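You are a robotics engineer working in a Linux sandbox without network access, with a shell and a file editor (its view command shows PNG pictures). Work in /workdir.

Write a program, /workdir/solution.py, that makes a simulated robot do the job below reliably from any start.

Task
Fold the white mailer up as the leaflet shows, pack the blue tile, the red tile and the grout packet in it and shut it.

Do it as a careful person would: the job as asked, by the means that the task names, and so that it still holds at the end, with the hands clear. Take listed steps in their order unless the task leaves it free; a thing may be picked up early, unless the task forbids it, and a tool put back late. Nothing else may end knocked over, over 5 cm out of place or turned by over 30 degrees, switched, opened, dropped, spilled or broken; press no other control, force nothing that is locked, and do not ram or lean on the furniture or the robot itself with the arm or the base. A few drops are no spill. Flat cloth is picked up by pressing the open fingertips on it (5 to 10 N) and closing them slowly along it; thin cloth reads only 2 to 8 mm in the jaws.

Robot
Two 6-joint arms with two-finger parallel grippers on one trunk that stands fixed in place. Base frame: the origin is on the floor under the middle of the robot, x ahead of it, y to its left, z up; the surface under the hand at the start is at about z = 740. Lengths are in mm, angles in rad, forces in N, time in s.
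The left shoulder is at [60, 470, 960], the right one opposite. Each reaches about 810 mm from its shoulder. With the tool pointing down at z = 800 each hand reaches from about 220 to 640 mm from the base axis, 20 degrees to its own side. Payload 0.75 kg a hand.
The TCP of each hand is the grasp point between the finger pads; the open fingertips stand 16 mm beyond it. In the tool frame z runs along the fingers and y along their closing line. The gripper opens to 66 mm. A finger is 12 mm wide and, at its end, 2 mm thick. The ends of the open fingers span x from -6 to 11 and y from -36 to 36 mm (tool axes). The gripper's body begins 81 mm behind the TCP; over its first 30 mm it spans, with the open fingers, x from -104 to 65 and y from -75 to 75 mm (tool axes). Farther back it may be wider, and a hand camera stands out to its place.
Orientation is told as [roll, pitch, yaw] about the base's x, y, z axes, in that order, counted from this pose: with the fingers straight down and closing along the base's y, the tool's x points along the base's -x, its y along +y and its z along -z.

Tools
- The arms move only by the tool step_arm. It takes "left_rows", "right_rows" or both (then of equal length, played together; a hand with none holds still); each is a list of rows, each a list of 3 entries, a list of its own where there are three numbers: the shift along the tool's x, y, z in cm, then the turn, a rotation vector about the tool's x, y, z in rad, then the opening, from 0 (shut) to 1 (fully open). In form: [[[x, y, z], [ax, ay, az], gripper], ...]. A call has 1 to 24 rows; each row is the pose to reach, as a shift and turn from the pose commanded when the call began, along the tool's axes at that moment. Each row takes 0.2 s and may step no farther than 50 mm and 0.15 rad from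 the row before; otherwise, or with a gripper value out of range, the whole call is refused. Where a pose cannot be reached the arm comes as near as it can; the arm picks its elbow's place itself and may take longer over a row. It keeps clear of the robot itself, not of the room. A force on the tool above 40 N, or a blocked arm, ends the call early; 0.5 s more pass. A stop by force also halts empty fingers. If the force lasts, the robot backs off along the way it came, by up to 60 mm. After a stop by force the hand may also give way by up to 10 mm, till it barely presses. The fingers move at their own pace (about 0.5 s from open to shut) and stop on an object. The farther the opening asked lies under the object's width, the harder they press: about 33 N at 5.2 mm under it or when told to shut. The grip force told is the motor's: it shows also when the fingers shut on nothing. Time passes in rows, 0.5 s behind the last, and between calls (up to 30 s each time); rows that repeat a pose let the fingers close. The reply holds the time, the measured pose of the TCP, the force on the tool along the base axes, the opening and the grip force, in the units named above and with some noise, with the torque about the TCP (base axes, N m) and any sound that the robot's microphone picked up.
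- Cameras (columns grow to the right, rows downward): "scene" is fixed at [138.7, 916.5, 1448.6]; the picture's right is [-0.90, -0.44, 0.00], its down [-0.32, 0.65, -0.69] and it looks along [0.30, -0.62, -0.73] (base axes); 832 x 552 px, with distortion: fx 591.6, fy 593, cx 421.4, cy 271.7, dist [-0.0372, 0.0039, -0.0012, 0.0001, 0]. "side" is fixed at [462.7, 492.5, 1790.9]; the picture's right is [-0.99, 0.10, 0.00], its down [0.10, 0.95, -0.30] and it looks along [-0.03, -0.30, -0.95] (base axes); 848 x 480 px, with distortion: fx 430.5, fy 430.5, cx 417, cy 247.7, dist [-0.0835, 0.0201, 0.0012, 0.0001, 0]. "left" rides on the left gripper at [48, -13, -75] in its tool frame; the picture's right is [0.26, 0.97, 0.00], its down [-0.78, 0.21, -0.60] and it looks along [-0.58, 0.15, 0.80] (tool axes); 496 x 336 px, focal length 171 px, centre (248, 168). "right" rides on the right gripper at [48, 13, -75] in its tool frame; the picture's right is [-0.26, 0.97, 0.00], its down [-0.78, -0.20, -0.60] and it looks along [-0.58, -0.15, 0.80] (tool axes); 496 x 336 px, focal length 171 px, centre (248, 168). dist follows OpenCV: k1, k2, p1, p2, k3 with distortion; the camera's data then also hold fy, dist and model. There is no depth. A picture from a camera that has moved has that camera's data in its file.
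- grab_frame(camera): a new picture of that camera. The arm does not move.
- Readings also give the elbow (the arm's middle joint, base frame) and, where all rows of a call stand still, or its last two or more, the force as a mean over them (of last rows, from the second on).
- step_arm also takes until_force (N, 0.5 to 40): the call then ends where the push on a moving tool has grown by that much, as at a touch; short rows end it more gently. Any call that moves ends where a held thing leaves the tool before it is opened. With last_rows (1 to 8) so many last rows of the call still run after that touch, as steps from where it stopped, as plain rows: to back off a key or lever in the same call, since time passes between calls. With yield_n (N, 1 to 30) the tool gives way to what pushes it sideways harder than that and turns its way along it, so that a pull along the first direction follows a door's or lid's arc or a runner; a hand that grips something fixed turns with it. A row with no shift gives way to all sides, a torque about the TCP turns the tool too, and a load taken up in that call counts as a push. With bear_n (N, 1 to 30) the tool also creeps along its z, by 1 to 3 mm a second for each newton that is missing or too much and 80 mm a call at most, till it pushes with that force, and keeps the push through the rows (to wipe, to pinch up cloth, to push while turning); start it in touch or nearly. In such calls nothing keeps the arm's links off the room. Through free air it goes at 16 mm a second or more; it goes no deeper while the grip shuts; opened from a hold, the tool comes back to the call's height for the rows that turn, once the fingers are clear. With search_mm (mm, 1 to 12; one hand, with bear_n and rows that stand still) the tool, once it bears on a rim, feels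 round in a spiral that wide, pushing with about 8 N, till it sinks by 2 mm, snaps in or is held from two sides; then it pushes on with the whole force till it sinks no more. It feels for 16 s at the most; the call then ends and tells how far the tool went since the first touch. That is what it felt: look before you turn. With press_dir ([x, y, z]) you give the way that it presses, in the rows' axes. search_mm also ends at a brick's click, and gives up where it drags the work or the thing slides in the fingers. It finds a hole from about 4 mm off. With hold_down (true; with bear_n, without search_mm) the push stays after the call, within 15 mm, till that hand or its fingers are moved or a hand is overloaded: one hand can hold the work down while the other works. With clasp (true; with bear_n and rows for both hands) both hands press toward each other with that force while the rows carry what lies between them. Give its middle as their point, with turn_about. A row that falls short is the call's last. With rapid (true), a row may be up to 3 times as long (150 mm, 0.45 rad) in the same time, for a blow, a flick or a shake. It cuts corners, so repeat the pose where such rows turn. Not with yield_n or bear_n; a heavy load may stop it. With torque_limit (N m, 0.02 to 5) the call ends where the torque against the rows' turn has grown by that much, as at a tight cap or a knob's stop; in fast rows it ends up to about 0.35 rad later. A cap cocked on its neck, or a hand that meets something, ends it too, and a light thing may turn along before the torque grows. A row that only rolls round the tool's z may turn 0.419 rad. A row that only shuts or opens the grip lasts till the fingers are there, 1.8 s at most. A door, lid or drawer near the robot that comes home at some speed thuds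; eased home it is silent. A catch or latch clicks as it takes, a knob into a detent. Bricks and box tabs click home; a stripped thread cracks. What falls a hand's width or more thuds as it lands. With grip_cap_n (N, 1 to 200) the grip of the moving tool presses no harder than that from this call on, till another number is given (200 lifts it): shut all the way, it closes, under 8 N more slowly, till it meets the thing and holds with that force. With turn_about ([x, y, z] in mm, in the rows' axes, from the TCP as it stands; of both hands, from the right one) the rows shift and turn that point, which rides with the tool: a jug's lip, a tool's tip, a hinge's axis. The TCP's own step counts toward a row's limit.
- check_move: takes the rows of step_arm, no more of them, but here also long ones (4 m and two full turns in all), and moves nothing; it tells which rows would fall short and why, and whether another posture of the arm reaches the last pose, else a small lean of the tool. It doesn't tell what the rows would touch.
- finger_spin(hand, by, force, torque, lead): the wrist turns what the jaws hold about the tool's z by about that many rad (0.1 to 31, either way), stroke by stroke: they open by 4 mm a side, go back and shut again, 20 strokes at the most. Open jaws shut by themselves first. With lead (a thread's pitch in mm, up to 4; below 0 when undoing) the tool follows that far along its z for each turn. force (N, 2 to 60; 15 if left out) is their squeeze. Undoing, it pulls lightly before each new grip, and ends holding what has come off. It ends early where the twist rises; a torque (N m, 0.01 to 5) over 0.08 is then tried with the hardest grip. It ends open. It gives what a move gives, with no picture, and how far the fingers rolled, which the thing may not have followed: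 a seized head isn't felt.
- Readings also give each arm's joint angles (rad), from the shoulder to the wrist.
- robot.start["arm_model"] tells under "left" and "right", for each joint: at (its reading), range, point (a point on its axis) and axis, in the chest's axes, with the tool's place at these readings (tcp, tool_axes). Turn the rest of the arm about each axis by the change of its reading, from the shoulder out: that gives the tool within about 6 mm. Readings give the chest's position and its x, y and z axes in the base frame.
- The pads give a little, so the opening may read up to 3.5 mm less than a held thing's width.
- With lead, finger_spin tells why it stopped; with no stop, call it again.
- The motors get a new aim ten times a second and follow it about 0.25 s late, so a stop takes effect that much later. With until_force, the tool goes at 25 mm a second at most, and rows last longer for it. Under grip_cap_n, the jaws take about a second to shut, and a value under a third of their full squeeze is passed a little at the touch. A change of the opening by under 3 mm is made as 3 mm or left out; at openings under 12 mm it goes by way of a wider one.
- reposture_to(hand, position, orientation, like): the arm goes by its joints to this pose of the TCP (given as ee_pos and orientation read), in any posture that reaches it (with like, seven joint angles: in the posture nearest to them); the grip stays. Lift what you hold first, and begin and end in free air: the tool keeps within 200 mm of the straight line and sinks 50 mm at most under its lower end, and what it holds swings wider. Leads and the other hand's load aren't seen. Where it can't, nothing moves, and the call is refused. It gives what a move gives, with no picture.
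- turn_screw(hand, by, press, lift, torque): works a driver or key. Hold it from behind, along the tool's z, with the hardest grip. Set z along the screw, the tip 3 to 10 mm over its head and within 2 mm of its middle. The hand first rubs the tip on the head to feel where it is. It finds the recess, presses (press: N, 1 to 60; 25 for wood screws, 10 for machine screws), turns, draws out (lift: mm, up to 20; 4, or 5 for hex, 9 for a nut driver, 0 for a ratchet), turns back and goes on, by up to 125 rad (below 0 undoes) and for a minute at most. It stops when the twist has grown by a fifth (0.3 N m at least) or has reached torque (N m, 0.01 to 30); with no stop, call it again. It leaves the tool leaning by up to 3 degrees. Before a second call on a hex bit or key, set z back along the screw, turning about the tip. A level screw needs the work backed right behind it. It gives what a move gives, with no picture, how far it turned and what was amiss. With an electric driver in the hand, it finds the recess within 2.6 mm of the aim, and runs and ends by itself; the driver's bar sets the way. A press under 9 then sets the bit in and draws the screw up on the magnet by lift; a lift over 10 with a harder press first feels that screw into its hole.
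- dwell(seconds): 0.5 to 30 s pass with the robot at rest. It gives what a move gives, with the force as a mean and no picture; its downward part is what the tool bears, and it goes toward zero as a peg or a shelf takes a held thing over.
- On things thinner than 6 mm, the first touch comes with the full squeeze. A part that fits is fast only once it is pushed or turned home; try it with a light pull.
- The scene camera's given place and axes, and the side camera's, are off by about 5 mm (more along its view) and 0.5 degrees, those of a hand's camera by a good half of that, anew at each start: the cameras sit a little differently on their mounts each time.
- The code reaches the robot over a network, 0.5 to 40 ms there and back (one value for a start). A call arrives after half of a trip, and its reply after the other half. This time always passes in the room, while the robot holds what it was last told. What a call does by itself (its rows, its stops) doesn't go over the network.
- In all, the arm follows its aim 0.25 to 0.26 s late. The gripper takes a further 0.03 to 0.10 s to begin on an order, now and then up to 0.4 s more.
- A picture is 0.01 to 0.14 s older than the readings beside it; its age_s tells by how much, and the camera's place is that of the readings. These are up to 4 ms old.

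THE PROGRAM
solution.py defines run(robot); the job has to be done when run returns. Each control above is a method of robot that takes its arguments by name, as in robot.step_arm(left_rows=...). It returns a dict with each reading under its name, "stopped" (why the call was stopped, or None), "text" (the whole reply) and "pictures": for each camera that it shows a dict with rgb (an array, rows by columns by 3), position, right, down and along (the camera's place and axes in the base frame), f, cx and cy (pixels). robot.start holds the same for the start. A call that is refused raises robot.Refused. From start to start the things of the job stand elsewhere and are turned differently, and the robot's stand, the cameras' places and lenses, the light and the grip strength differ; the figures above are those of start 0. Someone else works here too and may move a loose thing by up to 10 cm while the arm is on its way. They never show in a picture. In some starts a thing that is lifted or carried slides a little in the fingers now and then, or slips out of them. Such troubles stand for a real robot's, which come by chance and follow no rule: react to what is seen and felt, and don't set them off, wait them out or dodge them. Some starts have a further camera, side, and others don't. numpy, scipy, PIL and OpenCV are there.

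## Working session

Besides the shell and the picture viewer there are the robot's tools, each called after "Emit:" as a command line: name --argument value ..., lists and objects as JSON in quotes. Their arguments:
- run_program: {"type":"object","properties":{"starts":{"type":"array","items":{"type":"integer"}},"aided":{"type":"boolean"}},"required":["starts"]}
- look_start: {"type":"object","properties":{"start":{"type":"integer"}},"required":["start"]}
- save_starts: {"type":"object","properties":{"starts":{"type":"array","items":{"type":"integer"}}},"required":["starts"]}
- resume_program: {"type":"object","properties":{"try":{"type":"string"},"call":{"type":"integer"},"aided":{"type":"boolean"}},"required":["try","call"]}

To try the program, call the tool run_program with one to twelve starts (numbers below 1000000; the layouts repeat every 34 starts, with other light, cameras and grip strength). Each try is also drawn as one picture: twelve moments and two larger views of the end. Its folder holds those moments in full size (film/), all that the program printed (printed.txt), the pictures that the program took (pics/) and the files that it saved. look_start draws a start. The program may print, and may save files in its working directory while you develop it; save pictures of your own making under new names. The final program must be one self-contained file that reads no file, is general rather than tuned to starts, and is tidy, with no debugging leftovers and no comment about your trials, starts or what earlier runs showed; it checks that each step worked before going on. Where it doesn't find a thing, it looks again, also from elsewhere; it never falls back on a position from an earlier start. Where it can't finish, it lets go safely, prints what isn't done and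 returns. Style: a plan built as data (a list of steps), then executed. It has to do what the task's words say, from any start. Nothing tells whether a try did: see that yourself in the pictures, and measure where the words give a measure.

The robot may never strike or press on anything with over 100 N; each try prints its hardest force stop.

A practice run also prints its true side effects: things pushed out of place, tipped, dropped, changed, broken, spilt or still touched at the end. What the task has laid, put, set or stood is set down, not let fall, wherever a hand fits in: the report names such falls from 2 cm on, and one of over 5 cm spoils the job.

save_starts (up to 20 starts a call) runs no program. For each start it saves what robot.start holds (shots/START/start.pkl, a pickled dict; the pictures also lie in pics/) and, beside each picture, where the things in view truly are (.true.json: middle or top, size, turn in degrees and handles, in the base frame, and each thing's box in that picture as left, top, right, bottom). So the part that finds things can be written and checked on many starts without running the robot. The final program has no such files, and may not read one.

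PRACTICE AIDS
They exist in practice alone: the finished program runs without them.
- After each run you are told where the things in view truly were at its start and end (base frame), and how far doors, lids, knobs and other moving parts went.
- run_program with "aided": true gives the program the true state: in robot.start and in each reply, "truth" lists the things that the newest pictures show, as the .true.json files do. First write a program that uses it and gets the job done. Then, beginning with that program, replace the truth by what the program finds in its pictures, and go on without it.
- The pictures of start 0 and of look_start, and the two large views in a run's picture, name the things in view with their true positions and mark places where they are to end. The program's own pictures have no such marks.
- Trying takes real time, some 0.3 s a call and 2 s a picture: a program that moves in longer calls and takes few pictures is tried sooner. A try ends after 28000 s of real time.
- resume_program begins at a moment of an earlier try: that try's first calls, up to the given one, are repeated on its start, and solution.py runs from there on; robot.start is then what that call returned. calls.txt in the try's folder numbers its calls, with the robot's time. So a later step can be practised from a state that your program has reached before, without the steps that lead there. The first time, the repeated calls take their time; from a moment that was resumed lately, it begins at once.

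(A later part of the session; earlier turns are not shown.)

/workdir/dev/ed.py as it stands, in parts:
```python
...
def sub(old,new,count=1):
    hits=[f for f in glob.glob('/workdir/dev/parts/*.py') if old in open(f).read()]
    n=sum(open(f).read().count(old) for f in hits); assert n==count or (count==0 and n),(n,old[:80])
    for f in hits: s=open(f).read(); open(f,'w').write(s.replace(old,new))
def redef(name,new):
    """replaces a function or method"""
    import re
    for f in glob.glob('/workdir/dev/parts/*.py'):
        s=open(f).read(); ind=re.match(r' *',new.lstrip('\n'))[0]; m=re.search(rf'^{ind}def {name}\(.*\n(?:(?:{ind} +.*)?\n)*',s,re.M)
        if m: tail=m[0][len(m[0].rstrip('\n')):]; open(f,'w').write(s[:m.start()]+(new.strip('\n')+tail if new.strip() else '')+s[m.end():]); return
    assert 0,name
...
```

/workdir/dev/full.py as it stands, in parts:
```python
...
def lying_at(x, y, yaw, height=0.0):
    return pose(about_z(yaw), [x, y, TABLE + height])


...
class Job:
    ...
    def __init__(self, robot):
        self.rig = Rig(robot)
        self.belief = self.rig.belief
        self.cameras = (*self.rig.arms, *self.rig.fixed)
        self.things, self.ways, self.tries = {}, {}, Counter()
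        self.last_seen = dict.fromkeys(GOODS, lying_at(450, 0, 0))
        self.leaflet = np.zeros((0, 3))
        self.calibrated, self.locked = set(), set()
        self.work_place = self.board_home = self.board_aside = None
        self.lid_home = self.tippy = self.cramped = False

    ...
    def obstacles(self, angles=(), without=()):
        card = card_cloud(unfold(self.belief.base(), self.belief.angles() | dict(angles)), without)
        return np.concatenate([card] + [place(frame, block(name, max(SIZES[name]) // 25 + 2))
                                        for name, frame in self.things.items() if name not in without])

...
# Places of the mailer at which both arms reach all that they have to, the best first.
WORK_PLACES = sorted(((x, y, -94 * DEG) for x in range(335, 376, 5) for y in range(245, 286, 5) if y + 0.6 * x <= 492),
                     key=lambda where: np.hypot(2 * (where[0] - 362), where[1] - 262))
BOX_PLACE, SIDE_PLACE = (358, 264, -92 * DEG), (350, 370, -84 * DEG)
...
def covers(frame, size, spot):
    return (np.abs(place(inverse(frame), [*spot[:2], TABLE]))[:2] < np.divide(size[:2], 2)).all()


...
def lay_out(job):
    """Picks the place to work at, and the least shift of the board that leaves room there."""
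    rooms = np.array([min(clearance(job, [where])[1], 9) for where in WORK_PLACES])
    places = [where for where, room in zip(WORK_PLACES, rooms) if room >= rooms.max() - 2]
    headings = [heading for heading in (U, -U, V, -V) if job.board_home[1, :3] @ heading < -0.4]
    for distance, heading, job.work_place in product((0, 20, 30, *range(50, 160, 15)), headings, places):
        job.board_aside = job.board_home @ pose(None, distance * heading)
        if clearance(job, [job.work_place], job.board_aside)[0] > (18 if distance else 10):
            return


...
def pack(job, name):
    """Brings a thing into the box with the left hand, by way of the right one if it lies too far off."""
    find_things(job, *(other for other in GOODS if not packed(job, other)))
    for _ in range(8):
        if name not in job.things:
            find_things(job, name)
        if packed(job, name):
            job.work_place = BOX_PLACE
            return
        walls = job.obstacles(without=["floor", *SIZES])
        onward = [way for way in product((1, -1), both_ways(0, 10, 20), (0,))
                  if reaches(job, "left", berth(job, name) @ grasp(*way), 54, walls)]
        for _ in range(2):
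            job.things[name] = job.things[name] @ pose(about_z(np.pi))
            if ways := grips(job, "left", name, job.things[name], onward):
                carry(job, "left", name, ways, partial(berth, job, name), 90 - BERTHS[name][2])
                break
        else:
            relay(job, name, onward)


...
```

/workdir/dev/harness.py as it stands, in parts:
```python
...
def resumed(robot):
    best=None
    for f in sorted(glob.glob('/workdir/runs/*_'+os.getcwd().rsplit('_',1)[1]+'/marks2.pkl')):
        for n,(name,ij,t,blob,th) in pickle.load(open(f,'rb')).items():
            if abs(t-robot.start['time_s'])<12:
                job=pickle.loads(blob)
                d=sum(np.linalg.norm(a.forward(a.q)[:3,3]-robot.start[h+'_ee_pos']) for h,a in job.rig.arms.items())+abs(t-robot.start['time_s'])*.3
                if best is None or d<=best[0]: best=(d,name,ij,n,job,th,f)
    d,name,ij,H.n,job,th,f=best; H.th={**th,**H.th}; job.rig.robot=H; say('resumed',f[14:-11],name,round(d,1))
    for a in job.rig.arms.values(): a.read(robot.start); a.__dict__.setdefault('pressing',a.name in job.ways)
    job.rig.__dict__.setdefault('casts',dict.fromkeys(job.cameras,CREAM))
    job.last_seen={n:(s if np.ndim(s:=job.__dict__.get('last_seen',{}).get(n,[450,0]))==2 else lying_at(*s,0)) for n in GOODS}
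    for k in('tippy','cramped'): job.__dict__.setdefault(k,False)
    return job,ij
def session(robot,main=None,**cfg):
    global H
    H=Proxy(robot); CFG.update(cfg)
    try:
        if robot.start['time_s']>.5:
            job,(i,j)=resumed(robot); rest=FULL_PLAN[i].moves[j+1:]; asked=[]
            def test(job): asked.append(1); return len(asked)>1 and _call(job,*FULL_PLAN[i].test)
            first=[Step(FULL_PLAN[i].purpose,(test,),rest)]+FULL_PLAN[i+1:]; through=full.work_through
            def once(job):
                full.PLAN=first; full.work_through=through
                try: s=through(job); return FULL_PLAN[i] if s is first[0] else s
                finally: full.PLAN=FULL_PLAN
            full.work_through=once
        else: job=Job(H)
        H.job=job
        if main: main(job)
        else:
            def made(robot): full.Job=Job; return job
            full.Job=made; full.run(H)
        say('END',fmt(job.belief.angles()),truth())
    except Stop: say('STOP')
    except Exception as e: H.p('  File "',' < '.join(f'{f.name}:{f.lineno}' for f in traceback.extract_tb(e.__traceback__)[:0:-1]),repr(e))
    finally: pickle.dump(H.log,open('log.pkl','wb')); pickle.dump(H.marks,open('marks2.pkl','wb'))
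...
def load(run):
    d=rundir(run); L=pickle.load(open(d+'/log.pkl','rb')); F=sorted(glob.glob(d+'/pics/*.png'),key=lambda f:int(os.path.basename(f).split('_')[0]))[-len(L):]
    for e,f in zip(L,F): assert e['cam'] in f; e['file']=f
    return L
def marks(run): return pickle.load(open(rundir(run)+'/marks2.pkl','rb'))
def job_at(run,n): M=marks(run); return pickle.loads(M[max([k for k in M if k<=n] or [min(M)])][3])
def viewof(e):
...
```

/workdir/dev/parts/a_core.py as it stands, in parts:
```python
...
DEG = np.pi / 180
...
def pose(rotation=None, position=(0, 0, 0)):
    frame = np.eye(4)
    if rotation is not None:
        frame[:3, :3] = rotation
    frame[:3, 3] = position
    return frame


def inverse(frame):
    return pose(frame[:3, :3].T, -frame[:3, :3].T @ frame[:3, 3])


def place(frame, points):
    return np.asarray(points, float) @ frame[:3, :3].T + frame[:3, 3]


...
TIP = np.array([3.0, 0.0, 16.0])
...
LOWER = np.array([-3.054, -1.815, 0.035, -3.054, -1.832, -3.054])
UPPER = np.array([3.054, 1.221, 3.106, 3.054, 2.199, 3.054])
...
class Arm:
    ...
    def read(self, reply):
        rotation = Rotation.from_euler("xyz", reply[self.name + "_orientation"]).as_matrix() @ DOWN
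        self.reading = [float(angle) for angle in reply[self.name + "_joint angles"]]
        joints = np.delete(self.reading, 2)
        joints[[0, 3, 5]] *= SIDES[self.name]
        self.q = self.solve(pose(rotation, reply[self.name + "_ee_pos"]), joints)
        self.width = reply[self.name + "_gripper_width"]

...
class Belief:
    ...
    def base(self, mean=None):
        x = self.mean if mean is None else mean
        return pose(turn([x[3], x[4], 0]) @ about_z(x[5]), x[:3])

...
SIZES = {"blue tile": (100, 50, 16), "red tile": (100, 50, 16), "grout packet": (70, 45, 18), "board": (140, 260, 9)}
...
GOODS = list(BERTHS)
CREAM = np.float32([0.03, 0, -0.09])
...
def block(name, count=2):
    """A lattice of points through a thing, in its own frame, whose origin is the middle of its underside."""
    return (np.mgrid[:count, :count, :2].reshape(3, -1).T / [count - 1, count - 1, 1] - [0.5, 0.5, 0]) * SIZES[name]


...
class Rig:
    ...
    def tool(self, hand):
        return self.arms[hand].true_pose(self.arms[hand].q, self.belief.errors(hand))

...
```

```bash
cd /workdir; awk '$1>=505 || $2>=505' runs/082_start3062/log.txt | grep -v "^  >" | head -34 | cut -c1-230; echo; awk '$1>=395' runs/082_start5104/log.txt | tail -42 | cut -c1-200
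```

```text
7 blank 293/293 [319.2 254.5 -90. ] | x=321 y=255 yaw=-92
25 calibrated [100, 100, 100, 100, 100, 97, 100] [ 0.9  1.4 -2.6] [ 0.  -0.  -1.1] [-0.   0.1 -0.2  1.7  1.5  1.1] | 
27 calibrated scene 263/264 | 
28 calibrated side 346/346 | 
36 sight 0.97 blue 444 -239 749 -2 | err 0 1 0 yaw 0 tilt 0
36 sight 1.00 red  450 -154 749 -2 | err 1 1 0 yaw 0 tilt 0
36 sight 1.27 grou 453 -69 749 -6 | err -1 1 0 yaw 1 tilt 0
36 MARK survey t=64 real 60
38 look l 149/149   | 
44 felt 739.00 741.22 nipped 739.39 741.44 L [-121  -72    1] miss [ 0.2 -0.2 -0.8] g 54.2 F [0 2 4] | y=253
46 tipped L [-119  -71   14] miss [ 0.9 -0.9 -2.1] g 51.2 F [-2  2 12] | lfe=25
49 look ls 399/400 lfe:14  | lfe=14 y=250
51 look l 225/225   | 
57 under L [-125  -95   19] miss [-0.1  0.7 -0.2] g 31.9 F [-2  2 -6] | 
60 grip L [-123  -95   27] miss [-0.4  0.4 -0.4] g 1.1 F [ 3 -3  7] | lfe=37 y=247
64 look lsi 703/704 lfe:78  | lfe=78
64 route [321.8 247.8 -91. ] to [355. 255. -94.] | 
65 slid L [-115  -56   44] miss [ 0.1 -0.8 -0.3] g 0.8 F [-1 -6  1] | x=355 y=254 yaw=-95
68 look lsi 722/723   | 
74 look lsi 869/872   | lfe=42
74 MARK slide_mailer t=106 real 113
88 calibrated [100, 98, 100, 96, 100] [-0.5  0.6 -0.5] [2.5 2.8 0.6] [ 0.5  0.2 -0.2 -2.2  1.3  2.2] | 
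90 calibrated scene 308/309 | 
91 calibrated side 384/384 | 
91 MARK calibrate right t=146 real 141
93 look r 229/236   | 
96 pinned R [204   6   2] miss [ 1.3 -6.2 -1.5] g 65.9 F [ 3 -1 26] | 
96 MARK pin_blank t=153 real 146
98 look l 178/179   | 
100 most L [-37 -88  31] miss [ 0.4 -0.  -0.4] g 39.9 F [-3 -4  4] | lfe=145
102 look l 209/210 lfe:74  | lfe=74
102 MARK fold_ear left front t=165 real 163
102 MARK pin_blank t=165 real 163
104 look l 110/112   | 

399 look lsi 530/620   | 
400 held 0.97 [0. 0.] blue 371 305 831 -6 | err 4 4 -0 yaw -1 tilt 0
402 down L [-32   2   6] miss [ 0.6  1.1 -1.1] g 49.6 F [ 1  1 11] | 
405 sight 0.99 blue 371 305 742 -5 | err 5 4 -0 yaw -0 tilt 0
405 MARK pack blue tile t=645 real 780
409 sight 0.70 red  431 -170 749 10 | err 8 3 0 yaw -5 tilt 0
409 sight 1.08 grou 410 -89 749 11 | err 6 2 0 yaw 1 tilt 0
412 sight 1.01 red  428 -169 749 15 | err 5 4 0 yaw -0 tilt 0
414 gripped R [437 101  11] miss [-0.7 -0.1  0.8] g 49.6 F [0 1 5] | 
421 held 0.97 [0. 0.] red  321 -0 785 -150 | err 4 4 -0 yaw -0 tilt 0
423 down R [277 -22   2] miss [-0.5  0.7 -0.7] g 49.6 F [1 0 4] | 
426 sight 1.03 red  320 1 740 29 | err 4 5 0 yaw -1 tilt 0
430 sight 0.05 red  375 48 740 22 | err 3 -6 0 yaw -8 tilt 0
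434 sight 1.03 red  383 64 740 30 | err 5 4 0 yaw 0 tilt 0
436 sight 1.01 red  383 64 740 29 | err 5 4 0 yaw -1 tilt 0
438 gripped L [208  34   3] miss [-0.2  0.9  0.2] g 49.6 F [4 4 6] | 
441 !dropped at [369. 207. 897.]
443 PRINT Could not pack the red tile: stopped in row 13 (left hand): the held thing left the tool (injected) @send:958 < play:934 < travel:1028 < go:1212 < set_down:2186 < carry:2209 < pack:2266 | x=
453 look lrsi 875/1147 L:-41 T:-0 rw:0 lw:1  | 
456 look l 145/186   | 
458 route [373.4 270.1 -93.2] to [358. 264. -92.] | 
459 slid L [-88 -17  20] miss [ 1.8 -0.6  0.6] g 5.2 F [ 1  9 -8] | x=356 y=262 yaw=-91
462 look lsi 488/573   | 
467 look lsi 579/713   | 
467 MARK slide_mailer t=740 real 856
471 sight 0.70 red  343 192 742 14 | err 0 -15 -0 yaw -10 tilt 90
471 sight 1.08 grou 410 -88 749 10 | err 6 3 0 yaw 0 tilt 0
473 look l 150/216   | 
475 route [359.5 265.  -91.2] to [350. 370. -84.] | li=91
476 slid L [-196  -23   21] miss [-1.  -0.   0.7] g 5.2 F [ 4  7 -7] | x=346 y=365 yaw=-84
479 look lsi 500/608   | 
480 PRINT Could not pack the red tile: the left arm cannot reach that far @play:909 < move:964 < back_off:1218 < slide_mailer:2049 < draw_nearer:2233 < relay:2248 < pack:2269 | 
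487 look lrsi 550/654 L:-41 T:-0 rw:0 lw:1  | 
488 PRINT Could not pack the blue tile: the left hand finds no clear way @travel:1029 < go:1212 < find_things:1325 < pack:2253 | 
495 look lrsi 552/654 L:-41 T:-0 rw:0 lw:1  | 
496 PRINT Could not pack the blue tile: the left hand finds no clear way @travel:1029 < go:1212 < find_things:1325 < pack:2253 | 
503 look lrsi 560/657 L:-41 T:-0 rw:0 lw:1  | 
504 PRINT Could not pack the blue tile: the left hand finds no clear way @travel:1029 < go:1212 < find_things:1325 < pack:2253 | 
511 look lrsi 557/662 L:-41 T:-0 rw:1 lw:1  | 
512 PRINT Could not pack the blue tile: the left hand finds no clear way @travel:1029 < go:1212 < find_things:1325 < pack:2253 | 
515 PRINT Not done: pack the blue tile; pack the red tile; pack the grout packet; set the packed box straight; fold the wings in; tuck the flap in; press the lid shut  | 
515 STOP
```

```bash
cd /workdir/dev; cat > e1.py <<'E'
from ed import *
sub('''WORK_PLACES = sorted(((x, y, -94 * DEG) for x in range(335, 376, 5) for y in range(245, 286, 5) if y + 0.6 * x <= 492),
''','''WORK_PLACES = sorted(((x, y, -94 * DEG) for x in range(335, 376, 5) for y in range(245, 281, 5)
                      if y <= min(492 - 0.6 * x, 1.5 * x - 245)),
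''')
sub('(0, 20, 30, *range(50, 160, 15))','(0, 20, 30, 40, *range(50, 160, 15))')
sub('self.things, self.ways, self.tries = {}, {}, Counter()','self.things, self.stowed, self.ways, self.tries = {}, {}, {}, Counter()')
sub('''        return np.concatenate([card] + [place(frame, block(name, max(SIZES[name]) // 25 + 2))
                                        for name, frame in self.things.items() if name not in without])''','''        things = self.things | {name: self.belief.base() @ frame for name, frame in self.stowed.items()}
        return np.concatenate([card] + [place(frame, block(name, max(SIZES[name]) // 25 + 2))
                                        for name, frame in things.items() if name not in without])''')
redef('packed','''def lies_in_box(job, name):
    """Whether a thing lies in the box, clear of where the wings and the tuck come down."""
    return all(covers(job.belief.base() @ pose(None, 5 * V), (168, 122), corner)
               for corner in place(job.things[name], block(name)))


def packed(job, name):
    return name in job.stowed
''')
sub('''        if packed(job, name):
            job.work_place = BOX_PLACE
''','''        if lies_in_box(job, name):
            job.stowed[name], job.work_place = inverse(job.belief.base()) @ job.things.pop(name), BOX_PLACE
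''')
E
PYTHONPATH=. python3 e1.py
python3 - <<'E'
s=open('harness.py').read()
s=s.replace("""    for k in('tippy','cramped')""","""    upgrade(job)
    for k in('tippy','cramped')""").replace("def session(","""def upgrade(job):
    if 'stowed' not in job.__dict__: job.stowed={n:inverse(job.belief.base())@job.things.pop(n) for n in GOODS if n in job.things and lies_in_box(job,n)}
    job.rig.__dict__.setdefault('casts',dict.fromkeys(job.cameras,CREAM))
    job.last_seen={n:(s if np.ndim(s:=job.__dict__.get('last_seen',{}).get(n,[450,0]))==2 else lying_at(*s,0)) for n in GOODS}
    return job
def session(""").replace("M=marks(run); return pickle.loads(M[max([k for k in M if k<=n] or [min(M)])][3])","M=marks(run); return upgrade(pickle.loads(M[max([k for k in M if k<=n] or [min(M)])][3]))")
open('harness.py','w').write(s)
s=open('redo.py').read().replace("job=pickle.loads(blob)","job=upgrade(pickle.loads(blob))"); open('redo.py','w').write(s)
E
grep -n "PRINT" -B3 -A1 ../runs/082_start3062/log.txt | grep -A8 "fold_tuck" | head -14 | cut -c1-200; sed -n '/def line/,/def posture/p' parts/a_core.py; sed -n '/def routes/,$p' parts/a_core.py
```

```text
204-550 MARK fold_tuck t=860 real 1057
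205:550 PRINT Could not tuck the flap in: injected after fold_tuck @ | 
206-560 LOST lrsi 718/1359 L:4 T:62 rw:42 lw:63 rw~42/51 L~4/9 lw~63/54 T~62/50 d~-5,1 | rw=51 L=9 lw=54 T=50 x=372 y=273 yaw=-87
207-560 look lrsi 1025/1301 L:9 T:53 rw:53 lw:55 d~5,0 | 
208-563 chose 0 None
209:563 PRINT Could not slide the mailer between the hands: the left hand has no room to work @roomiest:1194 < approach:1201 < grip_left_wall:1838 < slide_mailer:2046 | 
210-572 look lrsi 732/834 L:9 T:50 rw:50 lw:54 lbe~94/90 | 
211-573 chose 0 None
212:573 PRINT Could not slide the mailer between the hands: the left hand has no room to work @roomiest:1194 < approach:1201 < grip_left_wall:1838 < slide_mailer:2046 | 
213-582 look lrsi 780/981 L:10 T:51 rw:52 lw:53  | 
def lineage(name):
    return [] if name == "floor" else [name] + lineage(PANELS[name][0])


CARRIED_BY = np.array([[crease in lineage(name) for crease in CREASES] for name in NAMES])


def draw_blank():
    chart = np.zeros((1000, 1000), np.uint8)
    for index, name in enumerate(NAMES):
        cv2.fillPoly(chart, [np.round(np.add(PANELS[name][3], [250, 150]) * 32).astype(np.int32)], index + 1, shift=4)
    return chart.astype(np.int8) - 1


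CHART = draw_blank()


def panel_at(points):
    """Which panel lies at these points of the flat blank (-1 for none)."""
    cells = np.clip(np.round((points + [250, 150]) * 2), 0, 999).astype(int)
    return CHART[cells[..., 1], cells[..., 0]]


CUT, FOLD, SLOT, SLOT_END = range(4)


def mark_blank():
    """Points along the blank's edges: their panel, place, tangent, outward direction and sort."""
    marks = []
    for index, name in enumerate(NAMES):
        outline = np.array(PANELS[name][3], float)
        sense = np.sign(cv2.contourArea(outline.astype(np.float32), True))
        for a, b in zip(outline, np.roll(outline, -1, 0)):
            count = int(np.linalg.norm(b - a) / 4.95)
            tangent = unit(b - a)
            outward = sense * tangent[::-1] * [1, -1]
            for k in range(count):
                point = a + (k + 0.5) / count * (b - a)
                beyond = panel_at(point + 2.2 * outward)
                neighbour = NAMES[beyond] if beyond >= 0 else ""
                if not neighbour or PANELS[neighbour][0] != name:
                    marks.append((index, *point, 0, *tangent, 0, *outward, 0,
                                  FOLD if neighbour == PANELS[name][0] else CUT))
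    for u in (-91.2, 91.2):
        for s in (-1, 1):
            marks += [(0, u, s * v, 0, 0, 1, 0, 1, 0, 0, SLOT) for v in (23, 28, 33, 38, 42)]
            marks += [(0, u, s * v, 0, 1, 0, 0, 0, s * k, 0, SLOT_END) for v, k in ((19.7, 1), (45, -1))]
    marks = np.array(marks)
    return marks[:, 0].astype(int), marks[:, 1:4], marks[:, 4:7], marks[:, 7:10], marks[:, 10].astype(int)


MARK_PANEL, MARK_POINT, MARK_TANGENT, MARK_OUTWARD, MARK_SORT = mark_blank()


def unfold(base, angles):
    """Each panel's frame (which carries the flat blank's coordinates) for crease angles in degrees."""
    frames = {"floor": base @ pose(None, [0, 0, CARD / 2])}
    for name in CREASES:
        parent, pivot, axis, _ = PANELS[name]
        angle = angles.get(name, 0) * DEG
        frames[name] = frames[parent] @ nudge([0, 0, 0, axis[0] * angle, axis[1] * angle, 0], [*pivot, 0])
    return frames


def dot_blank():
    """Points spread over the flat blank, and their panels."""
    grid = np.mgrid[-240:241:15, -135:316:15].reshape(2, -1).T
    grid = grid[panel_at(grid) >= 0]
    return np.r_[MARK_POINT[::2, :2], grid], np.r_[MARK_PANEL[::2], panel_at(grid)]


DOT_POINT, DOT_PANEL = dot_blank()


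def card_cloud(panels, without=()):
    """Points spread over the mailer, but for some of its panels."""
    keep = np.array([name not in without for name in NAMES])[DOT_PANEL]
    frames = np.array([panels[name] for name in NAMES])[DOT_PANEL[keep]]
    return np.einsum("nij,nj->ni", frames[:, :3, :2], DOT_POINT[keep]) + frames[:, :3, 3]


def cast(frames, eye, targets):
    """Where the rays from the eye meet each panel, as a share of the way to their targets."""
    origin = np.einsum("pji,pj->pi", frames[:, :3, :3], eye - frames[:, :3, 3])[:, None]
    rays = (targets - eye) @ frames[:, :3, :3]
    share = -origin[..., 2] / np.where(np.abs(rays[..., 2]) < 1e-9, 1e-9, rays[..., 2])
    hit = panel_at(origin[..., :2] + share[..., None] * rays[..., :2]) == np.arange(len(frames))[:, None]
    return np.where(hit & (share > 0), share, np.inf)


def visible_marks(view, camera, panels):
    """The marks that a view shows: index, place, pixel, normal in the picture, kind of edge and weight."""
    picture, eye = view.picture, camera[:3, 3]
    frames = np.array([panels[name] for name in NAMES])
    axes = frames[MARK_PANEL, :3, :3]
    points, tangents, outward = (np.einsum("nij,nj->ni", axes, v) for v in (MARK_POINT, MARK_TANGENT, MARK_OUTWARD))
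    points = points + frames[MARK_PANEL, :3, 3]
    distance = np.linalg.norm(points - eye, axis=1)
    rays = (points - eye) / distance[:, None]
    points -= CARD / 2 * axes[:, :, 2] * np.sign(dot(axes[:, :, 2], rays))[:, None]
    aside = np.cross(tangents, rays)
    pixels = project(picture, camera, points)
    index = np.nonzero((rays @ camera[:3, 2] > 0.35) & in_frame(picture, pixels) & (dot(aside, aside) > 0.06))[0]
    index = index[~view.hidden[pixels[index, 1].round().astype(int), pixels[index, 0].round().astype(int)]]
    points, pixels, distance, sort = points[index], pixels[index], distance[index], MARK_SORT[index]
    aside = unit(aside[index]) * np.where(dot(aside, outward)[index] < 0, -1, 1)[:, None]
    keep = np.ones(len(index), bool)
    for k in (-1, 0, 1):
        shares = cast(frames, eye, points + k * aside * np.maximum(2.5 * distance / picture["f"], 2.5)[:, None])
        shares[MARK_PANEL[index], np.arange(len(index))] = np.inf
        behind = (shares.min(0) - 1) * distance
        keep &= behind > (-9 if k else -2.5)
    backdrop = np.abs(dot(frames[shares.argmin(0), :3, 2], axes[index, :, 2]))
    flatness = np.array([0] + [panels[name][:3, 2] @ panels[PANELS[name][0]][:3, 2] for name in CREASES])
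    on_card = (sort == CUT) & np.isfinite(behind)
    keep &= ~(on_card & (behind < 12) & (backdrop > 0.9)) & ~((sort == FOLD) & (flatness[MARK_PANEL[index]] > 0.85))
    kinds = np.where(sort == SLOT, GROOVE, np.where(on_card | (sort == FOLD), STEP, FALLING))
    along = project(picture, camera, points + tangents[index]) - pixels
    normals = unit(along)[:, ::-1] * [1, -1]
    normals *= np.sign(dot(project(picture, camera, points + aside) - pixels, normals))[:, None]
    weights = np.minimum(1.25 * np.linalg.norm(along, axis=1), 1)
    return tuple(a[keep] for a in (index, points, pixels, normals, kinds, weights))


class View:
    """A picture, with the joint angles of the arm that took it, its colour cast and what the robot hides in it."""

    def __init__(self, name, picture, q):
        self.name, self.picture, self.q = name, picture, q
        self.camera = self.cast = self.hidden = None
        self.grey = cv2.GaussianBlur(picture["rgb"][:, :, 1:].mean(2).astype(np.float32), (0, 0), 0.6)


class Belief:
    """A Gaussian estimate of the mailer's place and creases, and of the arms' and cameras' errors."""

    PARTS = {"left": slice(22, 46), "right": slice(46, 70), "scene": slice(70, 76), "side": slice(76, 82)}
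    DRIFT = np.r_[2.5, 2.5, 0.4, np.multiply([0.2, 0.2, 0.8] + [0.1 if "rim" in name else 1 for name in CREASES], DEG)]

    def __init__(self, arms):
        self.arms = arms
        self.mean = np.zeros(82)
        self.mean[2] = TABLE
        fixed_camera = np.r_[[6] * 3, [0.6 * DEG] * 3]
        self.cov = np.diag(np.r_[[0.02] * 3, [1e-4] * 19, ARM_SPREAD, ARM_SPREAD, fixed_camera, fixed_camera] ** 2)
        self.seen = self.matched = np.zeros(len(NAMES))

    def base(self, mean=None):
        x = self.mean if mean is None else mean
        return pose(turn([x[3], x[4], 0]) @ about_z(x[5]), x[:3])

    def angles(self, mean=None):
        return dict(zip(CREASES, (self.mean if mean is None else mean)[6:22] / DEG))

    def panels(self, mean=None):
        return unfold(self.base(mean), self.angles(mean))

    def errors(self, hand):
        return self.mean[self.PARTS[hand]]

    def reset(self, index, value, spread):
        if value is not None:
            self.mean[index] = value
        self.cov[index, :] = self.cov[:, index] = 0
        self.cov[index, index] = spread ** 2

    def expect(self, crease, angle=None, spread=5.0):
        self.reset(6 + CREASES.index(crease), None if angle is None else angle * DEG, spread * DEG)

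    def expect_at(self, x, y, yaw, spread):
        for k, value, scale in ((0, x, 1), (1, y, 1), (5, yaw, DEG / 3)):
            self.reset(k, value, scale * spread)

    def camera(self, view, mean=None, wobble=np.zeros(6)):
        """A view's true camera pose, and the point that its errors turn about."""
        errors = (self.mean if mean is None else mean)[self.PARTS[view.name]]
        if view.q is None:
            centre = view.picture["position"]
            return nudge(errors + wobble, centre) @ camera_pose(view.picture), centre
        arm = self.arms[view.name]
        tool = arm.true_pose(view.q, errors)
        return nudge(wobble, place(tool, TIP)) @ tool @ arm.mount, place(tool, TIP)

    def fit(self, views, reaches=REACHES, learn=False, guess=None):
        """Updates the estimate from the mailer's edges in some views; with learn, the errors too."""
        free = np.r_[np.arange(82 if learn else 22), 82 + np.arange(6 * len(views))]
        prior = np.r_[self.mean, np.zeros(6 * len(views))]
        cov = np.diag(np.r_[np.zeros(82), np.tile([0.4] * 3 + [0.15 * DEG] * 3, len(views))] ** 2)
        cov[:82, :82] = self.cov
        information = np.linalg.inv(cov[np.ix_(free, free)])
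        x = prior.copy()
        if guess is not None:
            x[:len(guess)] = guess
        for reach in reaches:
            panels = self.panels(x)
            pivots = np.array([place(panels[name], [*PANELS[name][1], 0]) for name in CREASES])
            axes = np.array([panels[name][:3, :2] @ PANELS[name][2] for name in CREASES])
            found = []
            for k, view in enumerate(views):
                own = slice(82 + 6 * k, 88 + 6 * k)
                camera, centre = self.camera(view, x, x[own])
                index, points, pixels, normals, kinds, density = visible_marks(view, camera, panels)
                if not len(index):
                    continue
                offsets, weights = edge_candidates(view.grey, pixels, normals, kinds, reach)
                slope = np.stack([dot(project(view.picture, camera, points + 0.1 * e) - pixels, normals) * 10
                                  for e in np.eye(3)], 1)
                jacobian = np.zeros((len(index), len(x)))
                jacobian[:, :6] = np.c_[slope, np.cross(points - x[:3], slope)]
                jacobian[:, 6:22] = (np.cross(points, slope) @ axes.T - slope @ np.cross(axes, pivots).T) \
                    * CARRIED_BY[MARK_PANEL[index]]
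                jacobian[:, own] = -np.c_[slope, np.cross(points - centre, slope)]
                jacobian[:, self.PARTS[view.name]] = jacobian[:, own] @ (
                    np.eye(6) if view.q is None else self.arms[view.name].error_jacobian(view.q))
                found.append((jacobian[:, free], offsets, weights * density[:, None], MARK_PANEL[index]))
            if not found:
                self.seen = self.matched = np.zeros(len(NAMES))
                return 0.0
            jacobian, offsets, weights, owners = map(np.concatenate, zip(*found))
            step, normal, good = robust_step(jacobian, offsets, weights, information,
                                             information @ (prior - x)[free], reach)
            x[free] += step
        count = 82 if learn else 22
        self.mean = x[:82]
        self.cov[:count, :] = self.cov[:, :count] = 0
        self.cov[:count, :count] = np.linalg.inv(normal)[:count, :count]
        self.seen = np.bincount(owners, minlength=len(NAMES))
        self.matched = np.bincount(owners[good], minlength=len(NAMES))
        return good.mean()

    def support(self, views, mean, reach):
        """How well the views' edges bear out an estimate."""
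        panels, total = self.panels(mean), 0.0
        for view in views:
            index, _, pixels, normals, kinds, density = visible_marks(view, self.camera(view, mean)[0], panels)
            if len(index):
                offsets, weights = edge_candidates(view.grey, pixels, normals, kinds, 1.5 * reach)
                hits = (weights * np.exp(-0.5 * (offsets / reach) ** 2)).max(1)
                total += (hits - np.where(kinds == FALLING, 0.4, 0.15)) @ density
        return total

    def doubter(self, views):
        """A function that doubts estimates if they are far from this one, or leave white on the table unexplained."""
        flat = panel_at(place(inverse(self.base()), grid_at(0))[..., :2]) >= 0
        around = cv2.dilate(flat.astype(np.uint8), np.ones((21, 21))) > flat
        flat &= (np.indices(flat.shape) % 3 == 0).all(0)
        spots, shown = grid_at(0)[flat], [(view.camera[:3, 3], paleness(view, around)[flat]) for view in views]

        def explained(mean):
            frames = np.array(list(map(self.panels(mean).get, NAMES)))
            return sum(0.8 * pale.clip(-0.3) @ np.isfinite(cast(frames, eye, spots)).any(0) for eye, pale in shown)

        def doubts(trials):
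            white = np.array(list(map(explained, trials)))
            return np.maximum(white.max() - white - 3, 0) + np.minimum(np.abs(trials - self.mean).max(1) / 0.075, 4)

        return doubts

    def search(self, views, indices, shifts, reach, doubts=lambda trials: 0):
        """The estimate with some entries shifted in that one of many ways that the views bear out best."""
        trials = np.tile(self.mean, (len(shifts), 1))
        trials[:, indices] += shifts
        return trials[np.argmax(np.array([self.support(views, mean, reach) for mean in trials]) - doubts(trials))]

    def observe(self, views, creases):
        """Brings the estimate up to date, trying some creases at all angles; tells whether it fits the views."""
        self.cov[np.diag_indices(22)] += self.DRIFT ** 2
        self.fit(views, WIDE_REACHES if self.cov[0, 0] > 50 else REACHES)
        doubts = self.doubter(views) if creases else None
        for crease in creases:
            k = [6 + CREASES.index(name) for name in sorted({crease, crease.replace("inner", "rim")})]
            angles = np.arange(-60 if crease == "lid" else 0, 150 if "ear" in crease else 112, 3 / len(k)) * DEG
            found = self.search(views, k, np.r_[np.zeros((1, len(k))), angles[:, None] - self.mean[k]], 2, doubts)
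            for index in k:
                self.reset(index, found[index], 3 * DEG / len(k))
        if creases:
            self.fit(views, (5, 3.5, 2.5))
< truncated lines 288-374 >
... a thing's outline best covers its colours, and what share of it shows."""
    scores = []
    for view in views:
        own, white = (np.clip(tint(view, colour) / 0.08 + 0.5, 0, 1) for colour in (name, "white"))
        scores.append(~view.hidden * (np.maximum(2 * own, 0.7 * white) - 1))

    def patches(frame):
        for view, score in zip(views, scores):
            pixels = project(view.picture, view.camera, place(frame, block(name)))
            x, y, width, height = cv2.boundingRect(np.clip(pixels, 0, np.subtract(score.shape[::-1], 2)).astype(int))
            outline = cv2.convexHull(((pixels - [x, y]) * 16).round().astype(np.int32))
            mask = cv2.fillConvexPoly(np.zeros((height + 1, width + 1), np.uint8), outline, 255, cv2.LINE_AA, 4)
            yield mask * score[y:y + height + 1, x:x + width + 1], cv2.contourArea(outline) / 256

    def cover(frame):
        return sum(patch.sum() for patch, _ in patches(frame))

    def climb(frame):
        for size in np.repeat([8, 4, 2, 1, 0.5], 4):
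            frame = max((frame @ pose(about_z(spin / 40), [x, y, 0])
                         for x, y, spin in size * np.r_[np.zeros((1, 3)), np.eye(3), -np.eye(3)]), key=cover)
        return frame

    frame = max(map(climb, guesses), key=cover)
    return frame, max((patch > 0).sum() / max(area, 1) for patch, area in patches(frame)) / COLOURED[name]


# ------------------------------------------------------------------- robot


class Failure(Exception):
    """A step could not be done."""


class NoRoom(Failure):
    """A hand cannot get to where it is wanted."""


class FellShort(Failure):
    """An arm did not get to a pose on its way."""


class Slip(Failure):
    """What a hand held has left its fingers."""


class Rig:
    """The robot, moved by where its fingertips truly are."""

    def __init__(self, robot):
        self.robot = robot
        self.arms = {name: Arm(name, robot.start) for name in ("left", "right")}
        self.fixed = [name for name in ("scene", "side") if name in robot.start["pictures"]]
        self.belief = Belief(self.arms)
        self.casts = dict.fromkeys((*self.arms, *self.fixed), CREAM)
        self.clicks = 0
        for hand in self.arms:
            self.anchor(hand)

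    def order(self, control, **arguments):
        try:
            reply = control(**arguments)
        except self.robot.Refused as refusal:
            raise Failure(str(refusal)) from refusal
        for arm in self.arms.values():
            arm.read(reply)
        self.clicks += reply["text"].count("click")
        return reply

    def tool(self, hand):
        return self.arms[hand].true_pose(self.arms[hand].q, self.belief.errors(hand))

    def aimed(self, hand):
        return self.arms[hand].true_pose(self.arms[hand].aim, self.belief.errors(hand))

    def anchor(self, hand, command=None):
        """Commands an absolute pose (else one just above the present), so that the command is known exactly."""
        arm = self.arms[hand]
        if command is None:
            command = pose(None, [0, 0, 6]) @ arm.forward(arm.q)
            arm.aim, arm.pressing = arm.solve(command, arm.q), False
        arm.command = command
        self.order(self.robot.reposture_to, hand=hand, position=command[:3, 3].tolist(), like=arm.reading,
                   orientation=Rotation.from_matrix(command[:3, :3] @ DOWN).as_euler("xyz").tolist())

    def solids(self, hand):
        """Convex solids that hold the hand and its arm."""
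        arm, tool = self.arms[hand], self.tool(hand)
        parts = []
        for side in (1, -1):
            cuts = finger_cuts(arm.width, side)
            parts += [place(tool, np.r_[a, b]) for a, b in zip(cuts, cuts[1:])]
        body = [place(tool, CUBE * half + centre) for centre, half in BODY]
        joints = arm.links(arm.q)[1]
        joints[0, 2] = STAND_TOP
        return parts, body + [np.r_[CUBE * 38 + a, CUBE * 38 + b] for a, b in zip(joints[:3], joints[1:4])]

    def cloud(self, hand):
        """Points spread over a hand and its arm."""
        fingers, body = self.solids(hand)
        shares = np.linspace(0, 1, 5)[:, None, None, None]
        return np.unique(np.concatenate(fingers + [(shares * c + (1 - shares) * c[:, None]).reshape(-1, 3)
                                                   for c in body]).round(), axis=0)

    def gap(self, hand, q, opening, points):
        """The least distance of an arm from some points, from the table and from the robot's stand."""
        if not in_range(q):
            return -np.inf
        arm = self.arms[hand]
        tool = arm.true_pose(q, self.belief.errors(hand))
        centres, halves = hand_boxes(opening)
        corners = centres[:, None] + CUBE * halves[:, None]
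        corners = place(tool, np.concatenate([corners, corners * [1, -1, 1]], 1))
        elbow, wrist = arm.links(q)[1][2:4]
        hull = np.r_[corners.reshape(-1, 3), np.linspace(elbow, wrist, 9) - [30, 0, 30]]
        gaps = [corners[-len(BODY):, :, 2].min() + 8 - TABLE, corners[..., 2].min() + 20 - TABLE,
                np.maximum(hull[:, 0] - STAND_FRONT, hull[:, 2] - STAND_TOP - 10).min(),
                np.maximum(np.hypot(*(hull - arm.shoulder).T[:2]) - FOOT, hull[:, 2] - arm.shoulder[2] - 10).min()]
        share = np.clip((points - elbow) @ (wrist - elbow) / FOREARM ** 2, 0, 1)[:, None]
        gaps.append(np.linalg.norm(points - elbow - share * (wrist - elbow), axis=1).min(initial=np.inf) - 40)
        if arm.load is not None:
            frame, size = arm.load
            gaps.append(box_distance(place(inverse(tool @ frame), points), [0, 0, size[2] / 2], np.divide(size, 2)))
        local = place(inverse(tool), points)
        local[:, 1] = np.abs(local[:, 1])
        local = local[(np.abs(local - [-25, 0, -100]) < [150, 140, 175]).all(1)]
        return min(*gaps, box_distance(local, centres, halves))

    def view(self, name, load=True):
        """A new picture, in which the robot and (unless told otherwise) what it carries are marked as hiding."""
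        picture = self.robot.grab_frame(camera=name)["pictures"][name]
        view = View(name, picture, self.arms[name].q.copy() if name in self.arms else None)
        view.camera, view.cast = self.belief.camera(view)[0], self.casts[name]
        solids = [CUBE * [25, 100, 30] + [STAND_FRONT - 35, y, STAND_TOP - 40] for y in range(-300, 701, 200)]
        for hand, arm in self.arms.items():
            fingers, body = self.solids(hand)
            solids += fingers if hand == name else fingers + body
            if load and arm.load is not None:
                solids.append(place(self.tool(hand) @ arm.load[0], (CUBE + [0, 0, 1]) / 2 * arm.load[1]))
        view.hidden = hull_mask(picture, view.camera, solids, 5)
        return view

    def line(self, hand, targets, speed=30.0, point=TIP):
        """Rows of joint angles and opening that lead straight through (pose, opening) targets."""
        arm, errors = self.arms[hand], self.belief.errors(hand)
        rows, start, q, opening = [], self.aimed(hand), arm.aim, arm.opening
        for target, wanted in targets:
            opening = opening if wanted is None else wanted
            count = max(np.linalg.norm(place(target, point) - place(start, point)) / speed,
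                        angle_between(start, target) / min(0.13, speed / 60), 0.5)
            for share in np.linspace(0, 1, int(np.ceil(count)) + 1)[1:]:
                for q in arm.follow(blend(start, target, share, point), errors, q):
                    rows.append((q, opening))
            start = target
        return rows

    def play(self, plans, push=None, carrying=False, **options):
        """Runs rows of joint angles, commanding past them by what the joints will fall short."""
        for hand, rows in plans.items():
            if not all(in_range(q) for q, _ in rows):
                raise NoRoom(f"the {hand} arm cannot reach that far")
        length = max(map(len, plans.values()))
        commands = {hand: [] for hand in plans}
        last = {hand: self.arms[hand].solve(self.arms[hand].command, self.arms[hand].aim) for hand in plans}
        for k in range(length):
            goals, pieces = {}, 1
            for hand, rows in plans.items():
                arm = self.arms[hand]
                q, arm.opening = rows[min(k, len(rows) - 1)]
                q = np.clip(q, LOWER + 0.02, UPPER - 0.02)
                arm.heading = np.clip(arm.heading + (q - arm.aim) / 0.001, -1, 1)
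                arm.trim *= np.exp(-np.abs(q - arm.aim) / 0.1)
                arm.aim = q
                goals[hand] = q + arm.shortfall(q, arm.heading) + arm.trim
                if push and hand in push:
                    goals[hand] = goals[hand] + 1e-3 * np.asarray(push[hand]) @ arm.jacobian(q)[:3] / STIFFNESS
                step = inverse(arm.forward(last[hand])) @ arm.forward(goals[hand])
                pieces = max(pieces, np.linalg.norm(step[:3, 3]) / 45, np.linalg.norm(turn_of(step[:3, :3])) / 0.14,
                             np.abs(goals[hand] - last[hand]).max() / 0.2)
            for hand, goal in goals.items():
                arm = self.arms[hand]
                commands[hand] += [(arm.forward(q), arm.opening)
                                   for q in np.linspace(last[hand], goal, int(np.ceil(pieces)) + 1)[1:]]
            last = goals
        while any(commands.values()):
            self.send(commands, carrying, options)
        for arm in map(self.arms.get, plans):
            arm.aim, arm.pressing = arm.solve(arm.forward(arm.aim), arm.q), arm.name in (push or ())

    def send(self, commands, carrying, options):
        """Makes one call of the commands that are left, and strikes off those that were done."""
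        rows, done = {}, 24
        for hand, queue in commands.items():
            arm = self.arms[hand]
            steps = [(inverse(arm.command) @ command, opening) for command, opening in queue[:done]]
            rows[hand + "_rows"] = [[(step[:3, 3] / 10).tolist(), turn_of(step[:3, :3]).tolist(),
                                     float(np.clip(opening / OPEN, 0, 1))] for step, opening in steps]
        reply = self.order(self.robot.step_arm, **rows, **options)
        reason = reply["stopped"] or ("out of reach" if "out of reach" in reply["text"] else "")
        slipped = re.search(r"row (\d+).*left the tool", reason)
        done = int(slipped[1]) if slipped else done
        for hand, queue in commands.items():
            self.arms[hand].command = queue[:done][-1][0]
            del queue[:done - bool(slipped)]
        if reason:
            harmless = slipped and not carrying and all(self.arms[hand].load is None for hand in commands)
            for hand in sorted(self.arms, key=commands.__contains__):
                self.anchor(hand, self.arms[hand].command if harmless or hand not in commands else None)
            if not harmless:
                raise (Slip if slipped else Failure if reply["stopped"] else FellShort)(reason)

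    def move(self, hand, targets, opening=None, speed=30.0, point=TIP, rest=0, push=None, **options):
        if isinstance(targets, np.ndarray):
            targets = [targets]
        rows = self.line(hand, [t if isinstance(t, tuple) else (t, opening) for t in targets], speed, point)
        self.play({hand: rows + rows[-1:] * rest}, None if push is None else {hand: push}, **options)

    def posture(self, hand, path):
    def routes(self, hand, target, goal):
        """Ways to a pose as rows of joint angles, from the most direct to the highest."""
        arm, errors = self.arms[hand], self.belief.errors(hand)

        def rise(frame, q, height, back, aside):
            rows, drift = [q], -back * frame[:2, 2] + [0, -aside * SIDES[hand]]
            for lift in np.arange(20, height - place(frame, TIP)[2] + 20, 20):
                higher = pose(None, [*(min(lift, 100) * drift), lift]) @ frame
                wrist = place(higher, [0, 0, -HAND]) - arm.shoulder
                spare = np.sqrt(max((UPPER_ARM + FOREARM - 15) ** 2 - wrist[2] ** 2, 0)) - np.hypot(*wrist[:2])
                higher[:2, 3] += unit(wrist[:2]) * min(spare, 0)
                rows += arm.follow(higher, errors, rows[-1])
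            return rows

        for height, drift in product(TABLE + np.array([0, 80, 130, 180, 230, 290, 350]), ((0, 0), (1.5, 0), (0, 1))):
            up, down = rise(self.aimed(hand), arm.aim, height, *drift), rise(target, goal, height, *drift)[::-1]
            count = int(np.abs((down[0] - up[-1]) * [1.6, 1.6, 1.3, 1, 1, 1]).max() / 0.1) + 1
            yield up[1:] + list(np.linspace(up[-1], down[0], count + 1)[1:]) + down[1:]

    def travel(self, hand, target, opening=None, points=np.zeros((0, 3)), rest=0, then=()):
        """Takes a hand to a pose, clear of some points and of the other arm, and ready for further poses."""
        arm = self.arms[hand]
        opening = arm.opening if opening is None else opening
        points = np.r_[points, self.cloud(OTHER[hand])]
        posture = self.posture(hand, [target, *then])[0]
        if posture is None:
            raise NoRoom(f"the {hand} arm cannot reach that far")
        ends = [(q, self.gap(hand, q, opening, points)) for q in (arm.aim, posture[0])]
        if ends[1][1] < 0:
            raise NoRoom(f"the {hand} hand has no room there")
        for width, leeway, rows in ((*margins, rows) for margins in ((18, 2), (10, 4), (3, 6))
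                                    for rows in self.routes(hand, target, posture[0])):
            if all(self.gap(hand, q, opening, points) >= min([width] + [gap - leeway + 20 * np.abs(q - end).max()
                                                                        for end, gap in ends]) for q in rows):
                return self.play({hand: [(q, opening) for q in rows + rows[-1:] * rest]})
        raise NoRoom(f"the {hand} hand finds no clear way")

    def grip(self, hand, opening, **options):
        self.play({hand: [(self.arms[hand].aim, opening)]}, **options)

    def miss(self, hand, point=TIP):
        return place(self.aimed(hand), point) - place(self.tool(hand), point)

    def settle(self, hand, tolerance=0.8, tries=3):
        """Trims the command, in free air, until the fingertips are where they were aimed."""
        arm = self.arms[hand]
        for _ in range(tries):
            if np.linalg.norm(self.miss(hand)) < tolerance:
                return
            error = arm.aim - arm.q
            arm.heading = np.where(np.abs(error) > 0.0015, np.sign(error), arm.heading)
            arm.trim += 0.8 * error
            self.grip(hand, arm.opening)


def hand_pose(base, position, pointing, closing, point=TIP):
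    """The tool's pose from where a point of it lies, where it points and its y axis, all in a frame."""
    z = unit(pointing)
    y = unit(closing - z * np.dot(closing, z))
    rotation = np.c_[np.cross(y, z), y, z]
    return base @ pose(rotation, position - rotation @ point)
```

```bash
cd /workdir/dev; cat > t1.py <<'E'
from harness import *
np.set_printoptions(precision=2)
L=load('82:5104'); job=job_at('82:5104',467); print(LOWER,UPPER)
for e in L:
    if e['cam']=='left' and e['n']>472 and e['n']<500:
        job.belief.mean=e['mean']; a=job.rig.arms['left']; a.q=a.aim=e['q']
        print(e['n'],e['q'],place(inverse(job.belief.base())@job.rig.tool('left'),TIP).round())
E
python3 t1.py; grep -n "def in_range" -A3 parts/a_core.py
```

```text
[-3.05 -1.81  0.04 -3.05 -1.83 -3.05] [3.05 1.22 3.11 3.05 2.2  3.05]
473 [-0.46 -0.02  2.48  0.49  0.37 -0.87] [-93.   0.  90.]
477 [-0.08  0.16  2.68  2.53  0.15 -2.7 ] [-92.  -0.  20.]
484 [-0.07  0.16  2.68  2.56  0.15 -2.73] [-95.   0.  21.]
492 [-0.07  0.16  2.68  2.52  0.15 -2.69] [-95.  -2.  21.]
115:def in_range(q):
116-    return ((LOWER - 0.03 < q) & (q < UPPER + 0.03)).all()
117-
118-
```

```bash
cd /workdir/dev; sed -n 100,215p parts/a_core.py
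```

```text
                   [0.2] * 6, [0.7] * 3, [0.7 * DEG] * 3]
# Cuts through a finger: z, least x, greatest x and the outer face's y.
FINGER = [(16, -1.8, 7.8, 2.3), (-10, -11.6, 13, 13.6), (-34, -20.6, 17.5, 23), (-44, -24.3, 24, 26),
          (-50, -25, 26, 27.2), (-56, -23.5, 24, 27.2), (-59, -19.6, 18.6, 27.2), (-81, -19.6, 18.6, 27.2)]
FINGER_EDGES = [((-2.92, 0.32, 12.95), (-24.67, 6.47, -45)), ((8.21, 3.44, 13.92), (13.04, 13.79, -10)),
                ((0.1, 0, 16), (5.9, 0, 16)), ((-19.48, 8, -61), (-19.48, 8, -72))]


# Boxes that hold the rest of the hand: centre and half size.
BODY = np.array([((-8, 0, -96), (32, 80, 17)), ((-8, 0, -160), (36, 42, 55)), ((-75, 0, -115), (40, 26, 30)),
                 ((42, 0, -84), (26, 28, 16))], float)
CUBE = np.array([(x, y, z) for x in (-1, 1) for y in (-1, 1) for z in (-1, 1)])
STAND_FRONT, STAND_TOP, FOOT = 175.0, 840.0, 103.0


def in_range(q):
    return ((LOWER - 0.03 < q) & (q < UPPER + 0.03)).all()


def hand_boxes(opening):
    """Centres and half sizes of boxes that hold the hand and its finger on the +y side."""
    levels = np.array([16, 10, 2, -8, -20, -34, -50, -81])
    z, least, most, outer = np.array(FINGER[4::-1]).T
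    low = np.c_[np.interp(levels[1:], z, least), np.full(7, opening / 2), levels[1:]]
    high = np.c_[np.interp(levels[1:], z, most), opening / 2 + np.interp(levels[1:], z, outer), levels[:-1]]
    return np.r_[(low + high) / 2, BODY[:, 0]], np.r_[(high - low) / 2, BODY[:, 1]]


def finger_cuts(opening, side):
    return [np.array([(x, side * (opening / 2 + y), z) for x in (least, most)
                      for y in (0.106 * (16 - max(z, -60)), outer)]) for z, least, most, outer in FINGER]


class Arm:
    """Kinematics of one arm, and a model of how its soft joints fall short."""

    def __init__(self, name, start):
        self.name = name
        self.shoulder = np.round(start["chest position"]) + start["arm_model"][name]["point"][1]
        self.read(start)
        self.mount = inverse(self.forward(self.q)) @ camera_pose(start["pictures"][name])
        self.aim = self.q.copy()
        self.command = self.forward(self.q)
        self.heading = np.zeros(6)
        self.trim = np.zeros(6)
        self.opening = self.width
        self.load = None
        self.pressing = False

    def read(self, reply):
        rotation = Rotation.from_euler("xyz", reply[self.name + "_orientation"]).as_matrix() @ DOWN
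        self.reading = [float(angle) for angle in reply[self.name + "_joint angles"]]
        joints = np.delete(self.reading, 2)
        joints[[0, 3, 5]] *= SIDES[self.name]
        self.q = self.solve(pose(rotation, reply[self.name + "_ee_pos"]), joints)
        self.width = reply[self.name + "_gripper_width"]

    def links(self, q):
        """The tool's pose, and a point on and the direction of each joint's axis."""
        waist = about_z(q[0])
        elbow = self.shoulder + waist @ about_y(q[1] + ELBOW_SET)[:, 2] * UPPER_ARM
        forearm = waist @ about_y(q[1] + q[2])
        wrist = elbow + forearm[:, 2] * FOREARM
        rolled = forearm @ about_z(q[3])
        tool = rolled @ about_y(q[4]) @ about_z(q[5])
        return (pose(tool, wrist + tool[:, 2] * HAND),
                np.array([self.shoulder, self.shoulder, elbow, wrist, wrist, wrist]),
                np.array([waist[:, 2], waist[:, 1], waist[:, 1], forearm[:, 2], rolled[:, 1], tool[:, 2]]))

    def forward(self, q):
        return self.links(q)[0]

    def solve(self, tool, near):
        """Joint angles for a pose, with the wrist turned the way nearest to the given angles."""
        x, y, z = place(tool, [0, 0, -HAND]) - self.shoulder
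        reach = np.clip(np.sqrt(x * x + y * y + z * z), 20, UPPER_ARM + FOREARM - 1e-3)
        lift = np.arccos((UPPER_ARM ** 2 + reach ** 2 - FOREARM ** 2) / (2 * UPPER_ARM * reach))
        bend = np.arccos((reach ** 2 - UPPER_ARM ** 2 - FOREARM ** 2) / (2 * UPPER_ARM * FOREARM))
        arm = [np.arctan2(y, x), np.arctan2(np.hypot(x, y), z) - lift - ELBOW_SET, bend + ELBOW_SET]
        w = (about_z(arm[0]) @ about_y(arm[1] + arm[2])).T @ tool[:3, :3]
        options = [np.array(arm + [np.arctan2(s * w[1, 2], s * w[0, 2]), s * np.arccos(np.clip(w[2, 2], -1, 1)),
                                   np.arctan2(s * w[2, 1], -s * w[2, 0])]) for s in (1, -1)]
        return near + min((wrapped(q - near) for q in options), key=lambda change: np.abs(change).sum())

    def jacobian(self, q, point=TIP):
        tool, points, axes = self.links(q)
        return np.vstack([np.cross(axes, place(tool, point) - points).T, axes.T])

    def droop(self, q):
        """How far the arm's weight would turn each joint against its stiffness."""
        tool, points, axes = self.links(q)
        torque = np.zeros(6)
        for mass, centre, joints in ((0.79, 0.25 * points[1] + 0.75 * points[2], 2),
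                                     (0.73, 0.38 * points[2] + 0.62 * points[3], 3),
                                     (0.71, place(tool, [-10, 0, -90]), 6)):
            lever = centre - points
            torque[:joints] += 9.81e-3 * mass * (axes[:, 1] * lever[:, 0] - axes[:, 0] * lever[:, 1])[:joints]
        return torque / STIFFNESS

    def shortfall(self, q, heading):
        """Command minus reading, for joints that last moved the given ways."""
        droop = self.droop(q)
        friction = np.array([0.0008, 0.001 + 0.48 * abs(droop[1]), 0.0065, 0.0025, 0.0025, 0.002])
        return heading * friction - droop * [0, 0.75, 0.5, 0.68, 0.2, 0.6]

    def true_pose(self, q, errors):
        tool = self.forward(q + errors[6:12] + errors[12:18] * self.droop(q))
        return nudge(errors[:6], self.shoulder) @ tool @ nudge(errors[18:], TIP)

    def error_jacobian(self, q):
        """How each of the arm's errors shifts and turns the fingertips."""
        tool = self.forward(q)
        joints = self.jacobian(q)
        foot = np.eye(6)
        foot[:3, 3:] = np.cross(np.eye(3), place(tool, TIP) - self.shoulder).T
        return np.hstack([foot, joints, joints * self.droop(q), np.kron(np.eye(2), tool[:3, :3])])
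```

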